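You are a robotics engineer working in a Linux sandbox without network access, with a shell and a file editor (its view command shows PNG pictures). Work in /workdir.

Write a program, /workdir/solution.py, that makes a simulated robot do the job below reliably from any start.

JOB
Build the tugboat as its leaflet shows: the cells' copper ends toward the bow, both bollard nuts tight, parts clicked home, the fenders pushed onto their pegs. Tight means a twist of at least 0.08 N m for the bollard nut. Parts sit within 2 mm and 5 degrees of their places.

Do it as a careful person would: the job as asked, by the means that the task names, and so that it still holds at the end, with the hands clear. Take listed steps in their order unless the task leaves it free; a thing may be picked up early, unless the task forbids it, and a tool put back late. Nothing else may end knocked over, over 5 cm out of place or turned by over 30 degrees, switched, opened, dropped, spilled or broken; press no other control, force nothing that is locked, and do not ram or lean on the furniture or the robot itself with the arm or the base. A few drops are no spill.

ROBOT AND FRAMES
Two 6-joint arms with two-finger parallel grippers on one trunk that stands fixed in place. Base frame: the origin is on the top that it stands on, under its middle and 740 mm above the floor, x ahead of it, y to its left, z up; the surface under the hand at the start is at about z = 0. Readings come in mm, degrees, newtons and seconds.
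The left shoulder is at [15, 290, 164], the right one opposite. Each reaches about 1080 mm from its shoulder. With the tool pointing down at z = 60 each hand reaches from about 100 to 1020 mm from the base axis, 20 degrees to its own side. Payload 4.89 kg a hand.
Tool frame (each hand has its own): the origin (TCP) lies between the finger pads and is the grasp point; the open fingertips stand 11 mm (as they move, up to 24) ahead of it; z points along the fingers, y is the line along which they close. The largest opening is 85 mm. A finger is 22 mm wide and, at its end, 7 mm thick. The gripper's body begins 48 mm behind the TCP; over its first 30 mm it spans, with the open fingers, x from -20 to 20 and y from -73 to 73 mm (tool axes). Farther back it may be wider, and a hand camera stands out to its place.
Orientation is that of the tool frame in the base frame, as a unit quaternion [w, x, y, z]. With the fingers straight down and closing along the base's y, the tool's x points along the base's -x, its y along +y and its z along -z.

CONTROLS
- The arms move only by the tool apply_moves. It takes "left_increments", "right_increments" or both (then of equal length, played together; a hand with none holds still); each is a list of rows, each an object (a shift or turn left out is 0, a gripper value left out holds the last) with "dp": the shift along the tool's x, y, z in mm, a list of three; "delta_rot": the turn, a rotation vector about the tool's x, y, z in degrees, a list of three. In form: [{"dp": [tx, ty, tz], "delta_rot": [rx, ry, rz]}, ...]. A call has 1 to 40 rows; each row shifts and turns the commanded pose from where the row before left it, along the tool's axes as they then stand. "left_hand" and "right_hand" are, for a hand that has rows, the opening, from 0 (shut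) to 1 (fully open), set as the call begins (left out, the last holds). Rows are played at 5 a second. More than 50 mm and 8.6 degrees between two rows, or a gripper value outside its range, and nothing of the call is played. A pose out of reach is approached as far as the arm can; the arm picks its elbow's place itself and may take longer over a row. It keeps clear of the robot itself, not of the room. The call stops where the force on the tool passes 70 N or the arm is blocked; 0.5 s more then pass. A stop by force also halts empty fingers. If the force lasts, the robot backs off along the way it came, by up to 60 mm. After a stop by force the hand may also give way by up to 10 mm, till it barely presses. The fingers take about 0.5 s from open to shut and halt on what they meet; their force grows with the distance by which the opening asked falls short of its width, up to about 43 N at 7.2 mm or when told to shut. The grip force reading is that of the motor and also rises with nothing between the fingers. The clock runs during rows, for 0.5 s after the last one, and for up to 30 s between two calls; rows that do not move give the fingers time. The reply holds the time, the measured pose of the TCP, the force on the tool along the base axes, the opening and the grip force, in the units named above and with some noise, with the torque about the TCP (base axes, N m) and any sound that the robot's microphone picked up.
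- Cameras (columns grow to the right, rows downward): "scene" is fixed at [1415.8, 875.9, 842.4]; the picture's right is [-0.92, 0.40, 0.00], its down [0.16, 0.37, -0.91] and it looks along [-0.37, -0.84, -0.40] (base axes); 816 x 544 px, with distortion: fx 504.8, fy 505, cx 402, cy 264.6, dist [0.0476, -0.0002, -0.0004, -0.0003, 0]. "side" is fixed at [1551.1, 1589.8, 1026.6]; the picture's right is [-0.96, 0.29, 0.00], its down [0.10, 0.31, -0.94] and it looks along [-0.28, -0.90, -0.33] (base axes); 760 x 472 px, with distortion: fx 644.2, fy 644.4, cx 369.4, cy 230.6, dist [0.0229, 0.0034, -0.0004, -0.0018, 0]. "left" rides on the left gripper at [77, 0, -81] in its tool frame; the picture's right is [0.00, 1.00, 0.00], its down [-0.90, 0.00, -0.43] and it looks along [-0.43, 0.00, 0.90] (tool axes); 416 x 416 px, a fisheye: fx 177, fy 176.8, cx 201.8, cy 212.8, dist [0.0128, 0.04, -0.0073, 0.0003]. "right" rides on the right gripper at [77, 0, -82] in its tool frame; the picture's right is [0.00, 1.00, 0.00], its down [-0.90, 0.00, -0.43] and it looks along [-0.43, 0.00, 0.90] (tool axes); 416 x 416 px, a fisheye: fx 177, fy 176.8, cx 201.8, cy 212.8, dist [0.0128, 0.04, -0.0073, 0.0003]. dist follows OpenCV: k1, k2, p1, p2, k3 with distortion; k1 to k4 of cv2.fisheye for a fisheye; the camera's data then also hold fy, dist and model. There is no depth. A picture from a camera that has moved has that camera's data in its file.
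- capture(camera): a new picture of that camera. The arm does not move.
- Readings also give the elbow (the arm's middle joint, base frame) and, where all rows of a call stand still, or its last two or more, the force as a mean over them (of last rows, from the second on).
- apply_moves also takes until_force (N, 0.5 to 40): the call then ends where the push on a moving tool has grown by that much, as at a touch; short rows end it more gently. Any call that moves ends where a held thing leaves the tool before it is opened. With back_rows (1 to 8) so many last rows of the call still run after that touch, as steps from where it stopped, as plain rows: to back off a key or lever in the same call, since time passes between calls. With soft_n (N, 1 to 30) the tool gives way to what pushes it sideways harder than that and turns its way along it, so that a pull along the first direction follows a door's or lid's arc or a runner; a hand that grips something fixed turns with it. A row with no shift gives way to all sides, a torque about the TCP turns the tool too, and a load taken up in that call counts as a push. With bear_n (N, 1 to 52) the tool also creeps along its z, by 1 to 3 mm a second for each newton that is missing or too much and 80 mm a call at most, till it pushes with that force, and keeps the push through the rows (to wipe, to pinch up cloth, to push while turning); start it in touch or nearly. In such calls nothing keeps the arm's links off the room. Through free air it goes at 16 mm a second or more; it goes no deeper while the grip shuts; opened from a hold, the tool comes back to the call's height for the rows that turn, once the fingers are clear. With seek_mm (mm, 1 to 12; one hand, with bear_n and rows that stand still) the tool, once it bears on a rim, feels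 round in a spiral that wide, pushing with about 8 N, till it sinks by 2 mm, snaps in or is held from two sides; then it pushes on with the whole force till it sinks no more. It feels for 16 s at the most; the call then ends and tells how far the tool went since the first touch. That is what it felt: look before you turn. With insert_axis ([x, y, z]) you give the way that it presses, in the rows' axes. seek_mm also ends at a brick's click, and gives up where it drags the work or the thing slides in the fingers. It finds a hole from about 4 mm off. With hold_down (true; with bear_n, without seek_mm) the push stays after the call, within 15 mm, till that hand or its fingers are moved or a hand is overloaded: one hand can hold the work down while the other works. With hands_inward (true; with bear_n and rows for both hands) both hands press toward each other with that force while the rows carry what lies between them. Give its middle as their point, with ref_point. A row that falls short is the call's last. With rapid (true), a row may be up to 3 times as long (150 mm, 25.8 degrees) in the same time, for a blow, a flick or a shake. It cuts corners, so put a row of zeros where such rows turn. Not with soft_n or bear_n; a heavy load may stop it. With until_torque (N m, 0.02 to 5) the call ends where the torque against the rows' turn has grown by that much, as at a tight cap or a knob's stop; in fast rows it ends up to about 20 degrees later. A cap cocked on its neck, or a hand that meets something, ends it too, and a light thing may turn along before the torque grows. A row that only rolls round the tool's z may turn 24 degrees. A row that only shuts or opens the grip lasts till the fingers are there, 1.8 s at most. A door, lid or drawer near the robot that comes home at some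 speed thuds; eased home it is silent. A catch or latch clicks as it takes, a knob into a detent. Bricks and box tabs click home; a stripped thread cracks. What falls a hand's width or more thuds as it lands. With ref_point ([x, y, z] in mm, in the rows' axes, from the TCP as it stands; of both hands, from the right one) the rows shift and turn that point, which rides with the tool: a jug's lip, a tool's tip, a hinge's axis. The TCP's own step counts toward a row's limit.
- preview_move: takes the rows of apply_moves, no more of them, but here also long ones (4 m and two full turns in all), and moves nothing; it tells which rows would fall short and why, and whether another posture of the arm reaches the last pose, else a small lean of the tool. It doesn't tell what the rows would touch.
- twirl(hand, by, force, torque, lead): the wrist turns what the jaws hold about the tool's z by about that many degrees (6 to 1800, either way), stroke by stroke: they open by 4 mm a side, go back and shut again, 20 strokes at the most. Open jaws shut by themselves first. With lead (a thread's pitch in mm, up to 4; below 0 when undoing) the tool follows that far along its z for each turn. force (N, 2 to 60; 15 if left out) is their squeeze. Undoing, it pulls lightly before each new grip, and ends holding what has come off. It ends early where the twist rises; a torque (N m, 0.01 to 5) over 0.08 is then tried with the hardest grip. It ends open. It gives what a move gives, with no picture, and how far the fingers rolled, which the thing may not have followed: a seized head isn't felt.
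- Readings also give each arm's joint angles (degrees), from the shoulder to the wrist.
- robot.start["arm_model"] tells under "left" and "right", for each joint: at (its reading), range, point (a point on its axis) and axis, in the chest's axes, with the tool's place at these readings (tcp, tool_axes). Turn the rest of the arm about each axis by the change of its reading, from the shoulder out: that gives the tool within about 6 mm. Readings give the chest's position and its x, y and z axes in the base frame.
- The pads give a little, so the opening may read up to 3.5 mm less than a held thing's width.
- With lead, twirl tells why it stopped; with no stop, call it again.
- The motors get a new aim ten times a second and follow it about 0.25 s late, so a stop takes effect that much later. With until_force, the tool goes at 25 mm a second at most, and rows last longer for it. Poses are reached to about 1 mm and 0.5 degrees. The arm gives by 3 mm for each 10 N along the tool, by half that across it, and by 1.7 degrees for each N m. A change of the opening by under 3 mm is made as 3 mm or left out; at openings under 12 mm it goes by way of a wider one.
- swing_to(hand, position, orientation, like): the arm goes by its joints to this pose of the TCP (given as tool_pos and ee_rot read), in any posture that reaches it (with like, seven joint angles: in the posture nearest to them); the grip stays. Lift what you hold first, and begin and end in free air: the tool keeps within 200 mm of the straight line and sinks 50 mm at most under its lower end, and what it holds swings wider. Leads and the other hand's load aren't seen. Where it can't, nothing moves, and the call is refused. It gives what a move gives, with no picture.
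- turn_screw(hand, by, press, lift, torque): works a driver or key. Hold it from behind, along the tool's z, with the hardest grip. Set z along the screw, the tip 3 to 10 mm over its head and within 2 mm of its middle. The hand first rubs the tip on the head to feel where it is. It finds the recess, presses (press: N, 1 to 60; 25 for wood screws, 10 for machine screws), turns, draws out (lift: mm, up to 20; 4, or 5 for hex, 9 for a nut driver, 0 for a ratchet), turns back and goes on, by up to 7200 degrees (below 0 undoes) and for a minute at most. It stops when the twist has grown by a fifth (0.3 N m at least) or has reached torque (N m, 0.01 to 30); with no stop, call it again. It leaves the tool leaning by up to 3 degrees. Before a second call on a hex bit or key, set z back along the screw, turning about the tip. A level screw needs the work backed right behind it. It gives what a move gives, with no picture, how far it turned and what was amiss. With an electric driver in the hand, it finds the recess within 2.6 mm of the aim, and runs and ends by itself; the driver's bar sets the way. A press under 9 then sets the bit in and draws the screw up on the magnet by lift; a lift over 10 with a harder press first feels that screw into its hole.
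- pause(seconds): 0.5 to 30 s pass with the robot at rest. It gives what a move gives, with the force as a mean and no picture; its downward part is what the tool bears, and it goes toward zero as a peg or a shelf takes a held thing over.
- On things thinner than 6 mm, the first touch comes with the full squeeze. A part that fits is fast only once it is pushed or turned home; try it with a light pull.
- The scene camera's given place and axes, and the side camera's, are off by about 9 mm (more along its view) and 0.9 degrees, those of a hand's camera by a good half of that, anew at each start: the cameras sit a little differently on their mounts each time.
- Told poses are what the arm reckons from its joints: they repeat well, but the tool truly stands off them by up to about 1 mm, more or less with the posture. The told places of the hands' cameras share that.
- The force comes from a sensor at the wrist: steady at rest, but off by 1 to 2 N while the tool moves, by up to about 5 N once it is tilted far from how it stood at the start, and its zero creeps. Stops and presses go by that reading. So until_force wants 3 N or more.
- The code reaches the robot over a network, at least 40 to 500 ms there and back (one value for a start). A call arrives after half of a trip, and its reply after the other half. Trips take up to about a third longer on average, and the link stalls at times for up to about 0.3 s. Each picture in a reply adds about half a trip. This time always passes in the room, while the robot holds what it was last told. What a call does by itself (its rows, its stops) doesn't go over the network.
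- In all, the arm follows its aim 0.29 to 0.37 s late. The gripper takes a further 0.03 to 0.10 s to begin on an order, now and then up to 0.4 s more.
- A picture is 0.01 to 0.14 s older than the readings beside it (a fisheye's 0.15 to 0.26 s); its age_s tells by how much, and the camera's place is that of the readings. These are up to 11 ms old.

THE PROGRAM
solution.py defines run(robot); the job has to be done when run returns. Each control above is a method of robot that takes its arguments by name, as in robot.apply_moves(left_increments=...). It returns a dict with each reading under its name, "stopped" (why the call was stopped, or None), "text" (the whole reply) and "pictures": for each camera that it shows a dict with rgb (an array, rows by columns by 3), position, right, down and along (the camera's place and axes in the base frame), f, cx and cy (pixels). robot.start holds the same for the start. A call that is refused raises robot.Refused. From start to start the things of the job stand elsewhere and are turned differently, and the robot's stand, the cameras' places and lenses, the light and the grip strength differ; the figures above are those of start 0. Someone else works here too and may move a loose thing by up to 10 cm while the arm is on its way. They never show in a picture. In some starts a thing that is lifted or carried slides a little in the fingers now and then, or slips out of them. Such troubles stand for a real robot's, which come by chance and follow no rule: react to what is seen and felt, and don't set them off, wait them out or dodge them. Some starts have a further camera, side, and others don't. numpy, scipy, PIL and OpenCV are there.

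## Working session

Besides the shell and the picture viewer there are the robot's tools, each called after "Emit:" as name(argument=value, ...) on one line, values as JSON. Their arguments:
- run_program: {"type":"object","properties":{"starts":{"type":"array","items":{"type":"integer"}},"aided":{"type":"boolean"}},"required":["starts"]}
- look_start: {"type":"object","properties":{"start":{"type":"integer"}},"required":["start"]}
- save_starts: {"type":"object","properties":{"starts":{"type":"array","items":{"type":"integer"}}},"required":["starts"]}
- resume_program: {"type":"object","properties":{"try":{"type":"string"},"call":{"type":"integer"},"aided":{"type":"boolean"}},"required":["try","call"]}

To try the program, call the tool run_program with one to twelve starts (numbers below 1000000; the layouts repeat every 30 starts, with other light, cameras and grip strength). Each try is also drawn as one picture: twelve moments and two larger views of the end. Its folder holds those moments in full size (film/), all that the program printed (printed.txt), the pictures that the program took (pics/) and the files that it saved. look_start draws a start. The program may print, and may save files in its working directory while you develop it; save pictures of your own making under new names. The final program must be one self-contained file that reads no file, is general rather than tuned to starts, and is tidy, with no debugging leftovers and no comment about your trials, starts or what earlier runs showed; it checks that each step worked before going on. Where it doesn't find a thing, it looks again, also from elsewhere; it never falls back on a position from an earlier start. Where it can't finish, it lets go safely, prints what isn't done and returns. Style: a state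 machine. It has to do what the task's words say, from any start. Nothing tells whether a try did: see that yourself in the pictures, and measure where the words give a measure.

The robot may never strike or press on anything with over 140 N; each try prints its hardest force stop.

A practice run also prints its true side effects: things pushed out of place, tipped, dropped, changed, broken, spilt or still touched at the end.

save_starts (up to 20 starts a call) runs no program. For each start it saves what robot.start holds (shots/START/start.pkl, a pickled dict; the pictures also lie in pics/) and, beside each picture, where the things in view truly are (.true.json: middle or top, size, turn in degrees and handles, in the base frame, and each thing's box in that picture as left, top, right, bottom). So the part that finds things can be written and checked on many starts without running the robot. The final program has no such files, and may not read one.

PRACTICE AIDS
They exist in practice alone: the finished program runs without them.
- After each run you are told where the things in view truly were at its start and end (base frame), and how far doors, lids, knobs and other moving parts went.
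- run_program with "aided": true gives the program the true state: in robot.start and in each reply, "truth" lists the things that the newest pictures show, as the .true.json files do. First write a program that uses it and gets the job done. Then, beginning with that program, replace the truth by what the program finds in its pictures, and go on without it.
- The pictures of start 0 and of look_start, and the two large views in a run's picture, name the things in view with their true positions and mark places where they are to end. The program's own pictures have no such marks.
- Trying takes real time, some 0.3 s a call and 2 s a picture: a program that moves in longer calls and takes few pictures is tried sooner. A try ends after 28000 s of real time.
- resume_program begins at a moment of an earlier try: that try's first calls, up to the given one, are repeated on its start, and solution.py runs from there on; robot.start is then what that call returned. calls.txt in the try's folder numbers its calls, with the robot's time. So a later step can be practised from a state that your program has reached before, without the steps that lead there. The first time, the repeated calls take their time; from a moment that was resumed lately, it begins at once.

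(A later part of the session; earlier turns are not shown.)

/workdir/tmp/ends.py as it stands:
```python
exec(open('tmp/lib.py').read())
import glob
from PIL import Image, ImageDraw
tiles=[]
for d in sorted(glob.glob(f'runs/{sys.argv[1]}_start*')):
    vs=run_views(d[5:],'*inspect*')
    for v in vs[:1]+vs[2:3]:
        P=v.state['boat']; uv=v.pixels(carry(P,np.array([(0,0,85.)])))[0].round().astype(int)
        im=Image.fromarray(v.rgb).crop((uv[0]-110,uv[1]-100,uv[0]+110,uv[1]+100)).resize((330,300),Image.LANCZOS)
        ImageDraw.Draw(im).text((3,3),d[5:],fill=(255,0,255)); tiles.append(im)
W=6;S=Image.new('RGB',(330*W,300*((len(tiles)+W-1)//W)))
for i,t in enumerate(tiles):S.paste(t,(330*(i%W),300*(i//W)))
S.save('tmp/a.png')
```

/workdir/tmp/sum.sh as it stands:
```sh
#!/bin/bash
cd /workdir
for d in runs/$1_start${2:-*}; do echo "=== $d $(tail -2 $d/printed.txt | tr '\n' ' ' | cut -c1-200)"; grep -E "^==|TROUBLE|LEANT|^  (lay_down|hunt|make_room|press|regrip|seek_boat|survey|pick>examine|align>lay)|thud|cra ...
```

Emit:
run_program(starts=[159,164,166,170,172,173,174,175,176,177,178,179], aided=true)

```text
start 159: the program ran to its end; ended at 2698 s after 1116 calls; force stops 0; side effects: none; picture: runs/032_start159/film.png
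truly, at the start (base frame, mm): ballast slug middle [455.0, -457.0, 10.0], turned -178.0 degrees; ballast slug middle [702.0, -127.0, 10.0], turned -89.0 degrees; tugboat deck middle [610.0, -110.0, 26.0], turned 90.0 degrees; tire fender middle [459.0, -366.0, 27.0], turned 90.0 degrees; tire fender middle [459.0, -306.0, 27.0], turned 90.0 degrees; tire fender middle [411.0, -366.0, 27.0], turned 90.0 degrees; tire fender middle [411.0, -306.0, 27.0], turned 90.0 degrees; boat motor middle [581.0, -290.0, 17.0], turned -102.0 degrees; green cell middle [561.0, -421.0, 16.0], turned -53.0 degrees; green cell middle [519.0, -271.0, 16.0], turned 169.0 degrees; bollard nut middle [635.0, 59.0, 18.0], turned -20.0 degrees; bollard nut middle [719.0, 81.0, 9.0], turned 142.0 degrees; tugboat cabin middle [440.0, 81.0, 29.0], turned -31.0 degrees; tow winch middle [510.0, 206.0, 19.0], turned -138.0 degrees; wheelhouse middle [548.0, 53.0, 26.0], turned 157.0 degrees; smokestack middle [662.0, 255.0, 13.0], turned 103.0 degrees
truly, at the end (base frame, mm): ballast slug middle [466.0, -45.0, 26.0], turned -29.0 degrees; ballast slug middle [465.0, -77.0, 26.0], turned -34.0 degrees; tugboat deck middle [464.0, -111.0, 58.0], turned 88.0 degrees; tire fender middle [409.0, -155.0, 36.0], turned 89.0 degrees; tire fender middle [517.0, -157.0, 36.0], turned 89.0 degrees; tire fender middle [411.0, -95.0, 36.0], turned 89.0 degrees; tire fender middle [518.0, -97.0, 36.0], turned -91.0 degrees; boat motor middle [462.0, -186.0, 29.0], turned 89.0 degrees; green cell middle [479.0, -129.0, 28.0], turned 89.0 degrees; green cell middle [449.0, -129.0, 28.0], turned 89.0 degrees; bollard nut middle [466.0, -17.0, 63.0], turned 111.0 degrees; bollard nut middle [462.0,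 -213.0, 64.0], turned -95.0 degrees; tugboat cabin middle [464.0, -99.0, 75.0], turned 88.0 degrees; tow winch middle [462.0, -169.0, 68.0], turned 89.0 degrees; wheelhouse middle [464.0, -80.0, 102.0], turned 89.0 degrees; smokestack middle [463.0, -124.0, 107.0], turned 141.0 degrees
Setback (examine): there is no room to look.
troubles {'7examine': 1} MB 375

start 164: the program ran to its end; ended at 2453 s after 935 calls; force stops 0; side effects: none; picture: runs/032_start164/film.png
truly, at the start (base frame, mm): ballast slug middle [623.0, -225.0, 20.0], turned -55.0 degrees; ballast slug middle [435.0, -352.0, 10.0], turned 180.0 degrees; tugboat deck middle [610.0, -10.0, 26.0], turned 90.0 degrees; tire fender middle [459.0, -266.0, 27.0], turned 90.0 degrees; tire fender middle [459.0, -206.0, 27.0], turned 90.0 degrees; tire fender middle [411.0, -266.0, 27.0], turned 90.0 degrees; tire fender middle [411.0, -206.0, 27.0], turned 90.0 degrees; boat motor middle [574.0, -316.0, 17.0], turned -101.0 degrees; green cell middle [624.0, -172.0, 16.0], turned -26.0 degrees; green cell middle [509.0, -175.0, 16.0], turned 36.0 degrees; bollard nut middle [640.0, 264.0, 18.0], turned -131.0 degrees; bollard nut middle [568.0, 307.0, 18.0], turned 154.0 degrees; tugboat cabin middle [416.0, 247.0, 29.0], turned -11.0 degrees; tow winch middle [693.0, 300.0, 14.0], turned 21.0 degrees; wheelhouse middle [489.0, 167.0, 26.0], turned -27.0 degrees; smokestack middle [585.0, 153.0, 31.0], turned 90.0 degrees
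truly, at the end (base frame, mm): ballast slug middle [469.0, 30.0, 26.0], turned 65.0 degrees; ballast slug middle [471.0, 61.0, 26.0], turned 103.0 degrees; tugboat deck middle [466.0, -4.0, 58.0], turned 86.0 degrees; tire fender middle [517.0, -53.0, 36.0], turned -94.0 degrees; tire fender middle [414.0, 14.0, 36.0], turned 86.0 degrees; tire fender middle [521.0, 7.0, 36.0], turned -94.0 degrees; tire fender middle [410.0, -46.0, 36.0], turned 86.0 degrees; boat motor middle [461.0, -79.0, 29.0], turned 86.0 degrees; green cell middle [480.0, -23.0, 28.0], turned 87.0 degrees; green cell middle [450.0, -21.0, 28.0], turned 86.0 degrees; bollard nut middle [472.0, 90.0, 63.0], turned 154.0 degrees; bollard nut middle [459.0, -106.0, 64.0], turned -72.0 degrees; tugboat cabin middle [467.0, 7.0, 75.0], turned 86.0 degrees; tow winch middle [462.0, -62.0, 68.0], turned 86.0 degrees; wheelhouse middle [468.0, 26.0, 102.0], turned 86.0 degrees; smokestack middle [465.0, -18.0, 107.0], turned -37.0 degrees
troubles {} MB 375

start 166: the program ran to its end; ended at 2461 s after 972 calls; force stops 0; side effects: none; picture: runs/032_start166/film.png
truly, at the start (base frame, mm): ballast slug middle [630.0, -325.0, 20.0], turned -143.0 degrees; ballast slug middle [568.0, -164.0, 20.0], turned -26.0 degrees; tugboat deck middle [610.0, -10.0, 26.0], turned 90.0 degrees; tire fender middle [459.0, -266.0, 27.0], turned 90.0 degrees; tire fender middle [459.0, -206.0, 27.0], turned 90.0 degrees; tire fender middle [411.0, -266.0, 27.0], turned 90.0 degrees; tire fender middle [411.0, -206.0, 27.0], turned 90.0 degrees; boat motor middle [510.0, -188.0, 17.0], turned -132.0 degrees; green cell middle [437.0, -364.0, 7.0], turned -11.0 degrees; green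 cell middle [520.0, -296.0, 16.0], turned 113.0 degrees; bollard nut middle [633.0, 223.0, 18.0], turned -69.0 degrees; bollard nut middle [571.0, 306.0, 18.0], turned 135.0 degrees; tugboat cabin middle [420.0, 205.0, 29.0], turned 90.0 degrees; tow winch middle [640.0, -165.0, 19.0], turned -76.0 degrees; wheelhouse middle [493.0, 180.0, 26.0], turned 101.0 degrees; smokestack middle [572.0, 188.0, 22.0], turned 143.0 degrees
truly, at the end (base frame, mm): ballast slug middle [476.0, 31.0, 26.0], turned 4.0 degrees; ballast slug middle [475.0, 63.0, 26.0], turned -25.0 degrees; tugboat deck middle [477.0, -3.0, 58.0], turned 91.0 degrees; tire fender middle [423.0, -49.0, 36.0], turned -88.0 degrees; tire fender middle [423.0, 11.0, 36.0], turned 91.0 degrees; tire fender middle [530.0, 14.0, 36.0], turned -89.0 degrees; tire fender middle [531.0, -46.0, 36.0], turned -89.0 degrees; boat motor middle [478.0, -77.0, 29.0], turned 92.0 degrees; green cell middle [462.0, -21.0, 28.0], turned 91.0 degrees; green cell middle [492.0, -20.0, 28.0], turned 92.0 degrees; bollard nut middle [474.0, 91.0, 64.0], turned -65.0 degrees; bollard nut middle [479.0, -105.0, 64.0], turned 69.0 degrees; tugboat cabin middle [477.0, 9.0, 75.0], turned 91.0 degrees; tow winch middle [478.0, -61.0, 68.0], turned -89.0 degrees; wheelhouse middle [476.0, 28.0, 102.0], turned 91.0 degrees; smokestack middle [477.0, -16.0, 107.0], turned -176.0 degrees
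troubles {} MB 374

start 170: the program ran to its end; ended at 2235 s after 874 calls; force stops 0; side effects: none; picture: runs/032_start170/film.png
truly, at the start (base frame, mm): ballast slug middle [521.0, -319.0, 20.0], turned 177.0 degrees; ballast slug middle [577.0, -190.0, 20.0], turned 87.0 degrees; tugboat deck middle [610.0, -10.0, 26.0], turned 90.0 degrees; tire fender middle [459.0, -266.0, 27.0], turned 90.0 degrees; tire fender middle [459.0, -206.0, 27.0], turned 90.0 degrees; tire fender middle [411.0, -266.0, 27.0], turned 90.0 degrees; tire fender middle [411.0, -206.0, 27.0], turned 90.0 degrees; boat motor middle [604.0, -322.0, 17.0], turned 25.0 degrees; green cell middle [452.0, -375.0, 7.0], turned 18.0 degrees; green cell middle [616.0, -257.0, 16.0], turned -105.0 degrees; bollard nut middle [575.0, 308.0, 18.0], turned 13.0 degrees; bollard nut middle [688.0, 188.0, 9.0], turned 146.0 degrees; tugboat cabin middle [420.0, 185.0, 29.0], turned -66.0 degrees; tow winch middle [688.0, 80.0, 10.0], turned 178.0 degrees; wheelhouse middle [503.0, 227.0, 26.0], turned -88.0 degrees; smokestack middle [644.0, 153.0, 22.0], turned 172.0 degrees
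truly, at the end (base frame, mm): ballast slug middle [475.0, 28.0, 26.0], turned 16.0 degrees; ballast slug middle [476.0, 60.0, 26.0], turned 71.0 degrees; tugboat deck middle [474.0, -6.0, 58.0], turned 87.0 degrees; tire fender middle [418.0, -48.0, 36.0], turned -93.0 degrees; tire fender middle [421.0, 12.0, 36.0], turned -93.0 degrees; tire fender middle [525.0, -53.0, 36.0], turned -93.0 degrees; tire fender middle [528.0, 7.0, 36.0], turned -93.0 degrees; boat motor middle [470.0, -80.0, 29.0], turned 87.0 degrees; green cell middle [457.0, -23.0, 28.0], turned 87.0 degrees; green cell middle [487.0, -24.0, 28.0], turned 87.0 degrees; bollard nut middle [468.0, -107.0, 63.0], turned 167.0 degrees; bollard nut middle [478.0, 88.0, 63.0], turned -118.0 degrees; tugboat cabin middle [475.0, 6.0, 75.0], turned 87.0 degrees; tow winch middle [471.0, -64.0, 68.0], turned -93.0 degrees; wheelhouse middle [476.0, 25.0, 102.0], turned 88.0 degrees; smokestack middle [474.0, -19.0, 107.0], turned -97.0 degrees
troubles {} MB 375

start 172: the program ran to its end; ended at 2400 s after 1012 calls; force stops 0; side effects: none; picture: runs/032_start172/film.png
truly, at the start (base frame, mm): ballast slug middle [656.0, -421.0, 20.0], turned 75.0 degrees; ballast slug middle [664.0, -316.0, 20.0], turned 1.0 degrees; tugboat deck middle [610.0, -110.0, 26.0], turned 90.0 degrees; tire fender middle [459.0, -366.0, 27.0], turned 90.0 degrees; tire fender middle [459.0, -306.0, 27.0], turned 90.0 degrees; tire fender middle [411.0, -366.0, 27.0], turned 90.0 degrees; tire fender middle [411.0, -306.0, 27.0], turned 90.0 degrees; boat motor middle [555.0, -281.0, 17.0], turned 90.0 degrees; green cell middle [539.0, -396.0, 16.0], turned 168.0 degrees; green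 cell middle [655.0, -279.0, 16.0], turned -163.0 degrees; bollard nut middle [672.0, 36.0, 18.0], turned 67.0 degrees; bollard nut middle [655.0, 160.0, 18.0], turned 90.0 degrees; tugboat cabin middle [402.0, 159.0, 29.0], turned 2.0 degrees; tow winch middle [513.0, 221.0, 14.0], turned 130.0 degrees; wheelhouse middle [508.0, 62.0, 26.0], turned 90.0 degrees; smokestack middle [638.0, 201.0, 22.0], turned 159.0 degrees
truly, at the end (base frame, mm): ballast slug middle [490.0, -39.0, 26.0], turned 34.0 degrees; ballast slug middle [488.0, -71.0, 26.0], turned -13.0 degrees; tugboat deck middle [488.0, -106.0, 58.0], turned 88.0 degrees; tire fender middle [434.0, -88.0, 36.0], turned 88.0 degrees; tire fender middle [432.0, -148.0, 36.0], turned 88.0 degrees; tire fender middle [541.0, -93.0, 36.0], turned -92.0 degrees; tire fender middle [539.0, -153.0, 36.0], turned -92.0 degrees; boat motor middle [484.0, -180.0, 29.0], turned 88.0 degrees; green cell middle [472.0, -123.0, 28.0], turned 87.0 degrees; green cell middle [501.0, -124.0, 28.0], turned 88.0 degrees; bollard nut middle [483.0, -207.0, 63.0], turned -105.0 degrees; bollard nut middle [491.0, -12.0, 63.0], turned 165.0 degrees; tugboat cabin middle [488.0, -94.0, 75.0], turned 88.0 degrees; tow winch middle [486.0, -164.0, 68.0], turned 88.0 degrees; wheelhouse middle [489.0, -75.0, 102.0], turned 88.0 degrees; smokestack middle [487.0, -119.0, 107.0], turned 132.0 degrees
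Setback (align): the motor slipped out of the fingers.
troubles {'4align': 1} MB 377

start 173: the program ran to its end; ended at 2297 s after 934 calls; force stops 0; side effects: none; picture: runs/032_start173/film.png
truly, at the start (base frame, mm): ballast slug middle [477.0, -402.0, 10.0], turned 1.0 degrees; ballast slug middle [702.0, -228.0, 10.0], turned -92.0 degrees; tugboat deck middle [610.0, -60.0, 26.0], turned 90.0 degrees; tire fender middle [459.0, -316.0, 27.0], turned 90.0 degrees; tire fender middle [459.0, -256.0, 27.0], turned 90.0 degrees; tire fender middle [411.0, -316.0, 27.0], turned 90.0 degrees; tire fender middle [411.0, -256.0, 27.0], turned 90.0 degrees; boat motor middle [530.0, -248.0, 17.0], turned -44.0 degrees; green cell middle [582.0, -259.0, 16.0], turned -168.0 degrees; green cell middle [605.0, -229.0, 16.0], turned -26.0 degrees; bollard nut middle [585.0, 253.0, 18.0], turned -70.0 degrees; bollard nut middle [526.0, 216.0, 18.0], turned -140.0 degrees; tugboat cabin middle [393.0, 226.0, 29.0], turned -77.0 degrees; tow winch middle [686.0, 138.0, 14.0], turned -56.0 degrees; wheelhouse middle [508.0, 112.0, 26.0], turned 90.0 degrees; smokestack middle [513.0, 162.0, 22.0], turned -72.0 degrees
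truly, at the end (base frame, mm): ballast slug middle [457.0, 6.0, 26.0], turned 112.0 degrees; ballast slug middle [459.0, -26.0, 26.0], turned 104.0 degrees; tugboat deck middle [461.0, -61.0, 58.0], turned 93.0 degrees; tire fender middle [407.0, -49.0, 36.0], turned 93.0 degrees; tire fender middle [410.0, -109.0, 36.0], turned 94.0 degrees; tire fender middle [513.0, -42.0, 36.0], turned -86.0 degrees; tire fender middle [517.0, -102.0, 36.0], turned -86.0 degrees; boat motor middle [465.0, -135.0, 29.0], turned 93.0 degrees; green cell middle [447.0, -79.0, 28.0], turned 93.0 degrees; green cell middle [477.0, -77.0, 28.0], turned 93.0 degrees; bollard nut middle [467.0, -162.0, 64.0], turned 32.0 degrees; bollard nut middle [455.0, 34.0, 63.0], turned 81.0 degrees; tugboat cabin middle [461.0, -49.0, 75.0], turned 93.0 degrees; tow winch middle [465.0, -119.0, 68.0], turned -87.0 degrees; wheelhouse middle [459.0, -30.0, 102.0], turned 93.0 degrees; smokestack middle [462.0, -74.0, 107.0], turned -158.0 degrees
troubles {} MB 375

start 174: the program ran to its end; ended at 2246 s after 961 calls; force stops 0; side effects: none; picture: runs/032_start174/film.png
truly, at the start (base frame, mm): ballast slug middle [604.0, -163.0, 20.0], turned -13.0 degrees; ballast slug middle [701.0, -192.0, 10.0], turned 94.0 degrees; tugboat deck middle [610.0, 40.0, 26.0], turned 90.0 degrees; tire fender middle [459.0, -216.0, 27.0], turned 90.0 degrees; tire fender middle [459.0, -156.0, 27.0], turned 90.0 degrees; tire fender middle [411.0, -216.0, 27.0], turned 90.0 degrees; tire fender middle [411.0, -156.0, 27.0], turned 90.0 degrees; boat motor middle [440.0, -276.0, 17.0], turned 102.0 degrees; green cell middle [547.0, -274.0, 16.0], turned 173.0 degrees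; green cell middle [665.0, -262.0, 16.0], turned -123.0 degrees; bollard nut middle [638.0, 274.0, 18.0], turned -145.0 degrees; bollard nut middle [584.0, 260.0, 18.0], turned 21.0 degrees; tugboat cabin middle [412.0, 347.0, 29.0], turned -96.0 degrees; tow winch middle [543.0, 237.0, 19.0], turned 32.0 degrees; wheelhouse middle [564.0, 371.0, 24.0], turned -157.0 degrees; smokestack middle [665.0, 206.0, 22.0], turned -2.0 degrees
truly, at the end (base frame, mm): ballast slug middle [470.0, 100.0, 26.0], turned -163.0 degrees; ballast slug middle [469.0, 68.0, 26.0], turned -50.0 degrees; tugboat deck middle [469.0, 34.0, 58.0], turned 89.0 degrees; tire fender middle [415.0, -10.0, 36.0], turned -91.0 degrees; tire fender middle [416.0, 49.0, 36.0], turned -91.0 degrees; tire fender middle [523.0, 48.0, 36.0], turned 89.0 degrees; tire fender middle [522.0, -12.0, 36.0], turned 89.0 degrees; boat motor middle [468.0, -41.0, 29.0], turned 89.0 degrees; green cell middle [454.0, 16.0, 28.0], turned 89.0 degrees; green cell middle [484.0, 16.0, 28.0], turned 89.0 degrees; bollard nut middle [468.0, -68.0, 63.0], turned -9.0 degrees; bollard nut middle [470.0, 128.0, 63.0], turned -154.0 degrees; tugboat cabin middle [469.0, 46.0, 75.0], turned 89.0 degrees; tow winch middle [468.0, -24.0, 68.0], turned -91.0 degrees; wheelhouse middle [469.0, 65.0, 102.0], turned 89.0 degrees; smokestack middle [469.0, 21.0, 107.0], turned -109.0 degrees
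Setback (align): the roof slipped out of the fingers.
troubles {'13align': 1} MB 375

start 175: the program ran to its end; ended at 2413 s after 968 calls; force stops 0; side effects: none; picture: runs/032_start175/film.png
truly, at the start (base frame, mm): ballast slug middle [534.0, -260.0, 20.0], turned 144.0 degrees; ballast slug middle [642.0, -357.0, 20.0], turned 17.0 degrees; tugboat deck middle [610.0, -110.0, 26.0], turned 90.0 degrees; tire fender middle [459.0, -366.0, 27.0], turned 90.0 degrees; tire fender middle [459.0, -306.0, 27.0], turned 90.0 degrees; tire fender middle [411.0, -366.0, 27.0], turned 90.0 degrees; tire fender middle [411.0, -306.0, 27.0], turned 90.0 degrees; boat motor middle [362.0, -425.0, 17.0], turned 47.0 degrees; green cell middle [641.0, -262.0, 16.0], turned 149.0 degrees; green cell middle [534.0, -321.0, 16.0], turned 35.0 degrees; bollard nut middle [663.0, 74.0, 18.0], turned -169.0 degrees; bollard nut middle [655.0, 160.0, 18.0], turned 90.0 degrees; tugboat cabin middle [420.0, 105.0, 29.0], turned 90.0 degrees; tow winch middle [593.0, 212.0, 17.0], turned 131.0 degrees; wheelhouse middle [516.0, 83.0, 26.0], turned 74.0 degrees; smokestack middle [585.0, 53.0, 31.0], turned 90.0 degrees
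truly, at the end (base frame, mm): ballast slug middle [463.0, -44.0, 26.0], turned 5.0 degrees; ballast slug middle [462.0, -76.0, 26.0], turned 109.0 degrees; tugboat deck middle [460.0, -111.0, 58.0], turned 88.0 degrees; tire fender middle [406.0, -154.0, 36.0], turned 88.0 degrees; tire fender middle [513.0, -156.0, 36.0], turned -92.0 degrees; tire fender middle [408.0, -94.0, 36.0], turned 88.0 degrees; tire fender middle [515.0, -96.0, 36.0], turned -92.0 degrees; boat motor middle [459.0, -185.0, 29.0], turned 88.0 degrees; green cell middle [475.0, -128.0, 28.0], turned 89.0 degrees; green cell middle [445.0, -128.0, 28.0], turned 88.0 degrees; bollard nut middle [458.0, -212.0, 63.0], turned -44.0 degrees; bollard nut middle [463.0, -16.0, 63.0], turned -85.0 degrees; tugboat cabin middle [461.0, -99.0, 75.0], turned 88.0 degrees; tow winch middle [459.0, -169.0, 68.0], turned -91.0 degrees; wheelhouse middle [461.0, -80.0, 102.0], turned 88.0 degrees; smokestack middle [460.0, -124.0, 107.0], turned -142.0 degrees
troubles {} MB 381

start 176: the program ran to its end; ended at 2108 s after 900 calls; force stops 0; side effects: none; picture: runs/032_start176/film.png
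truly, at the start (base frame, mm): ballast slug middle [533.0, -255.0, 20.0], turned -15.0 degrees; ballast slug middle [579.0, -372.0, 20.0], turned 118.0 degrees; tugboat deck middle [610.0, -60.0, 26.0], turned 90.0 degrees; tire fender middle [459.0, -316.0, 27.0], turned 90.0 degrees; tire fender middle [459.0, -256.0, 27.0], turned 90.0 degrees; tire fender middle [411.0, -316.0, 27.0], turned 90.0 degrees; tire fender middle [411.0, -256.0, 27.0], turned 90.0 degrees; boat motor middle [526.0, -385.0, 15.0], turned -151.0 degrees; green cell middle [493.0, -412.0, 7.0], turned 53.0 degrees; green cell middle [695.0, -339.0, 12.0], turned -158.0 degrees; bollard nut middle [572.0, 119.0, 18.0], turned 92.0 degrees; bollard nut middle [673.0, 123.0, 18.0], turned 171.0 degrees; tugboat cabin middle [419.0, 209.0, 29.0], turned -132.0 degrees; tow winch middle [621.0, 261.0, 17.0], turned 46.0 degrees; wheelhouse middle [503.0, 104.0, 26.0], turned 173.0 degrees; smokestack middle [528.0, 254.0, 22.0], turned -53.0 degrees
truly, at the end (base frame, mm): ballast slug middle [476.0, 13.0, 26.0], turned -50.0 degrees; ballast slug middle [476.0, -19.0, 26.0], turned 62.0 degrees; tugboat deck middle [477.0, -53.0, 58.0], turned 90.0 degrees; tire fender middle [423.0, -99.0, 36.0], turned 91.0 degrees; tire fender middle [423.0, -39.0, 36.0], turned 90.0 degrees; tire fender middle [530.0, -38.0, 36.0], turned -90.0 degrees; tire fender middle [530.0, -98.0, 36.0], turned -90.0 degrees; green cell middle [491.0, -71.0, 28.0], turned 90.0 degrees; bollard nut middle [477.0, -155.0, 63.0], turned 73.0 degrees; bollard nut middle [475.0, 41.0, 64.0], turned 151.0 degrees; tugboat cabin middle [476.0, -41.0, 75.0], turned 91.0 degrees; tow winch middle [477.0, -111.0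, 68.0], turned -90.0 degrees; wheelhouse middle [476.0, -22.0, 102.0], turned 91.0 degrees; smokestack middle [477.0, -66.0, 107.0], turned 32.0 degrees; wheelhouse roof middle [476.0, -22.0, 124.0], turned 1.0 degrees; smokestack ring middle [477.0, -66.0, 129.0], turned -63.0 degrees
troubles {} MB 376

start 177: the program ran to its end; ended at 2494 s after 1043 calls; force stops 0; side effects: none; picture: runs/032_start177/film.png
truly, at the start (base frame, mm): ballast slug middle [622.0, -348.0, 20.0], turned 76.0 degrees; ballast slug middle [523.0, -372.0, 20.0], turned 120.0 degrees; tugboat deck middle [560.0, -60.0, 26.0], turned 90.0 degrees; tire fender middle [409.0, -316.0, 27.0], turned 90.0 degrees; tire fender middle [409.0, -256.0, 27.0], turned 90.0 degrees; tire fender middle [361.0, -316.0, 27.0], turned 90.0 degrees; tire fender middle [361.0, -256.0, 27.0], turned 90.0 degrees; boat motor middle [472.0, -370.0, 17.0], turned 114.0 degrees; green cell middle [614.0, -291.0, 16.0], turned 25.0 degrees; green cell middle [552.0, -214.0, 16.0], turned -151.0 degrees; bollard nut middle [517.0, 171.0, 18.0], turned -86.0 degrees; bollard nut middle [540.0, 252.0, 18.0], turned -12.0 degrees; tugboat cabin middle [363.0, 124.0, 29.0], turned 166.0 degrees; tow winch middle [595.0, 242.0, 19.0], turned -2.0 degrees; wheelhouse middle [400.0, 258.0, 26.0], turned -89.0 degrees; smokestack middle [563.0, 149.0, 22.0], turned -165.0 degrees
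truly, at the end (base frame, mm): ballast slug middle [428.0, -23.0, 26.0], turned -138.0 degrees; ballast slug middle [430.0, 9.0, 26.0], turned 137.0 degrees; tugboat deck middle [426.0, -57.0, 58.0], turned 87.0 degrees; tire fender middle [480.0, -45.0, 36.0], turned 87.0 degrees; tire fender middle [370.0, -99.0, 36.0], turned 87.0 degrees; tire fender middle [373.0, -39.0, 36.0], turned -93.0 degrees; tire fender middle [477.0, -105.0, 36.0], turned -93.0 degrees; boat motor middle [422.0, -131.0, 29.0], turned 88.0 degrees; green cell middle [440.0, -76.0, 28.0], turned 87.0 degrees; green cell middle [410.0, -74.0, 28.0], turned 87.0 degrees; bollard nut middle [431.0, 37.0, 63.0], turned -90.0 degrees; bollard nut middle [421.0, -159.0, 63.0], turned 84.0 degrees; tugboat cabin middle [426.0, -45.0, 75.0], turned 87.0 degrees; tow winch middle [423.0, -115.0, 68.0], turned 87.0 degrees; wheelhouse middle [427.0, -26.0, 102.0], turned 87.0 degrees; smokestack middle [425.0, -70.0, 107.0], turned -67.0 degrees
Setback (examine): there is no room to look.
Setback (pick): the stack ring slipped out of the fingers.
troubles {'0examine': 1, '12pick': 1} MB 375

start 178: the program ran to its end; ended at 2540 s after 932 calls; force stops 0; side effects: none; picture: runs/032_start178/film.png
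truly, at the start (base frame, mm): ballast slug middle [613.0, -374.0, 20.0], turned -54.0 degrees; ballast slug middle [564.0, -246.0, 20.0], turned -28.0 degrees; tugboat deck middle [560.0, -60.0, 26.0], turned 90.0 degrees; tire fender middle [409.0, -316.0, 27.0], turned 90.0 degrees; tire fender middle [409.0, -256.0, 27.0], turned 90.0 degrees; tire fender middle [361.0, -316.0, 27.0], turned 90.0 degrees; tire fender middle [361.0, -256.0, 27.0], turned 90.0 degrees; boat motor middle [450.0, -377.0, 17.0], turned 54.0 degrees; green cell middle [535.0, -351.0, 19.0], turned -82.0 degrees; green cell middle [486.0, -241.0, 16.0], turned 157.0 degrees; bollard nut middle [575.0, 117.0, 18.0], turned 57.0 degrees; bollard nut middle [619.0, 219.0, 18.0], turned -58.0 degrees; tugboat cabin middle [345.0, 223.0, 29.0], turned 33.0 degrees; tow winch middle [518.0, 162.0, 19.0], turned -91.0 degrees; wheelhouse middle [458.0, 112.0, 26.0], turned 90.0 degrees; smokestack middle [620.0, 128.0, 22.0], turned -30.0 degrees
truly, at the end (base frame, mm): ballast slug middle [413.0, 6.0, 26.0], turned -62.0 degrees; ballast slug middle [413.0, -26.0, 26.0], turned -96.0 degrees; tugboat deck middle [413.0, -61.0, 58.0], turned 91.0 degrees; tire fender middle [362.0, -106.0, 36.0], turned 91.0 degrees; tire fender middle [469.0, -104.0, 36.0], turned 92.0 degrees; tire fender middle [360.0, -46.0, 36.0], turned -89.0 degrees; tire fender middle [467.0, -43.0, 36.0], turned -89.0 degrees; boat motor middle [416.0, -134.0, 29.0], turned 92.0 degrees; green cell middle [430.0, -77.0, 28.0], turned 91.0 degrees; green cell middle [400.0, -78.0, 28.0], turned 92.0 degrees; bollard nut middle [417.0, -162.0, 64.0], turned -165.0 degrees; bollard nut middle [412.0, 34.0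, 63.0], turned -76.0 degrees; tugboat cabin middle [413.0, -49.0, 75.0], turned 91.0 degrees; tow winch middle [415.0, -119.0, 68.0], turned -89.0 degrees; wheelhouse middle [413.0, -30.0, 102.0], turned 92.0 degrees; smokestack middle [414.0, -74.0, 107.0], turned -118.0 degrees
troubles {} MB 375

start 179: the program ran to its end; ended at 1987 s after 886 calls; force stops 0; side effects: none; picture: runs/032_start179/film.png
truly, at the start (base frame, mm): ballast slug middle [643.0, -267.0, 20.0], turned -48.0 degrees; ballast slug middle [645.0, -224.0, 20.0], turned 160.0 degrees; tugboat deck middle [610.0, -60.0, 26.0], turned 90.0 degrees; tire fender middle [459.0, -316.0, 27.0], turned 90.0 degrees; tire fender middle [459.0, -256.0, 27.0], turned 90.0 degrees; tire fender middle [411.0, -316.0, 27.0], turned 90.0 degrees; tire fender middle [411.0, -256.0, 27.0], turned 90.0 degrees; boat motor middle [541.0, -236.0, 17.0], turned -99.0 degrees; green cell middle [681.0, -343.0, 14.0], turned -10.0 degrees; green cell middle [505.0, -364.0, 16.0], turned 111.0 degrees; bollard nut middle [588.0, 155.0, 18.0], turned 33.0 degrees; bollard nut middle [412.0, 253.0, 18.0], turned -24.0 degrees; tugboat cabin middle [420.0, 155.0, 29.0], turned 90.0 degrees; tow winch middle [678.0, 136.0, 17.0], turned 43.0 degrees; wheelhouse middle [492.0, 106.0, 26.0], turned 142.0 degrees; smokestack middle [585.0, 103.0, 31.0], turned 90.0 degrees
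truly, at the end (base frame, mm): ballast slug middle [463.0, 7.0, 26.0], turned 40.0 degrees; ballast slug middle [463.0, -25.0, 26.0], turned 22.0 degrees; tugboat deck middle [462.0, -59.0, 58.0], turned 90.0 degrees; tire fender middle [409.0, -104.0, 36.0], turned 90.0 degrees; tire fender middle [409.0, -44.0, 36.0], turned 90.0 degrees; tire fender middle [516.0, -104.0, 36.0], turned -90.0 degrees; tire fender middle [516.0, -44.0, 36.0], turned -90.0 degrees; boat motor middle [462.0, -134.0, 29.0], turned 90.0 degrees; green cell middle [477.0, -77.0, 28.0], turned 90.0 degrees; green cell middle [447.0, -77.0, 28.0], turned 90.0 degrees; bollard nut middle [462.0, 35.0, 63.0], turned -157.0 degrees; bollard nut middle [463.0, -161.0, 63.0], turned 131.0 degrees; tugboat cabin middle [462.0, -47.0, 75.0], turned 90.0 degrees; tow winch middle [462.0, -117.0, 68.0], turned -90.0 degrees; wheelhouse middle [462.0, -28.0, 102.0], turned 90.0 degrees; smokestack middle [462.0, -72.0, 107.0], turned 50.0 degrees
troubles {} MB 375
```

```bash
cd /workdir; export OMP_NUM_THREADS=1 OPENBLAS_NUM_THREADS=1; timeout 300 python tmp/ends.py 032; bash tmp/sum.sh 032 | cut -c1-240; grep -h -o "'heard': '[^']*'" runs/032_start*/trace.txt | sort | uniq -c
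```

```text
=== runs/032_start159 Setback (examine): there is no room to look. troubles {'7examine': 1} MB 375 
 survey hunt hunt hunt lay_down press [1] survey make_room lay_down press [5] press [6] hunt [7]
     examine TROUBLE Trouble('there is no room to look') t1250 v155
    make_room pick lay_down lay_down [8] lay_down [10] lay_down [18]
=== runs/032_start164 troubles {} MB 375 
 survey lay_down press [1] press [4] press [5] press [8] lay_down [9] pick hunt [18]
=== runs/032_start166 troubles {} MB 374 
 survey press [1] press [4] press [5] press press press [8] lay_down lay_down [10] lay_down [18]
=== runs/032_start170 troubles {} MB 375 
 survey press [1] press [5] press [8] lay_down [10] lay_down [18]
=== runs/032_start172 Setback (align): the motor slipped out of the fingers. troubles {'4align': 1} MB 377 
 survey make_room press [1] press [4]
       go r at [ 509.6 -228.   125.6] F[ 1.   0.4 -0.1] w0.0 row 4 (right hand): the held thing left the tool; the commanded pose is now the measured one {'heard': 'thud'}
   
     align TROUBLE Slipped('the motor slipped out of the fingers') t567 v83
    hunt press [5] press [8] lay_down lay_down [10] lay_down [14] lay_down [18]
=== runs/032_start173 troubles {} MB 375 
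 survey lay_down press [1] lay_down press [4] press [5] press [8] lay_down [10] lay_down [14] lay_down [18]
=== runs/032_start174 Setback (align): the roof slipped out of the fingers. troubles {'13align': 1} MB 375 
 survey press [1] lay_down press [5] press [8] lay_down [10] lay_down [13]
     align TROUBLE Slipped('the roof slipped out of the fingers') t1612 v162
    hunt lay_down [18]
=== runs/032_start175 troubles {} MB 381 
 survey press [1] make_room press [3] pick hunt [4] press [5] press [7] lay_down [8] lay_down [14] lay_down [18]
=== runs/032_start176 troubles {} MB 376 
 survey press [1] press [5] press [6] hunt [8] lay_down [10] lay_down [18]
=== runs/032_start177 Setback (pick): the stack ring slipped out of the fingers. troubles {'0examine': 1, '12pick': 1} MB 375 
 survey
     examine TROUBLE Trouble('there is no room to look') t156 v34
    make_room press [1] press [5] press press press [8] lay_down lay_down [10] lay_down lay_down [12]
     pick TROUBLE Slipped('the stack ring slipped out of the fingers') t1791 v167
    hunt [14] lay_down [18]
=== runs/032_start178 troubles {} MB 375 
 survey make_room press [1] press [5] press [8] lay_down lay_down [10] lay_down [18]
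=== runs/032_start179 troubles {} MB 375 
 survey press [1] press [5] press [8] lay_down [18]
    119 'heard': 'snap'
      1 'heard': 'snap, pop'
      1 'heard': 'thud'
```

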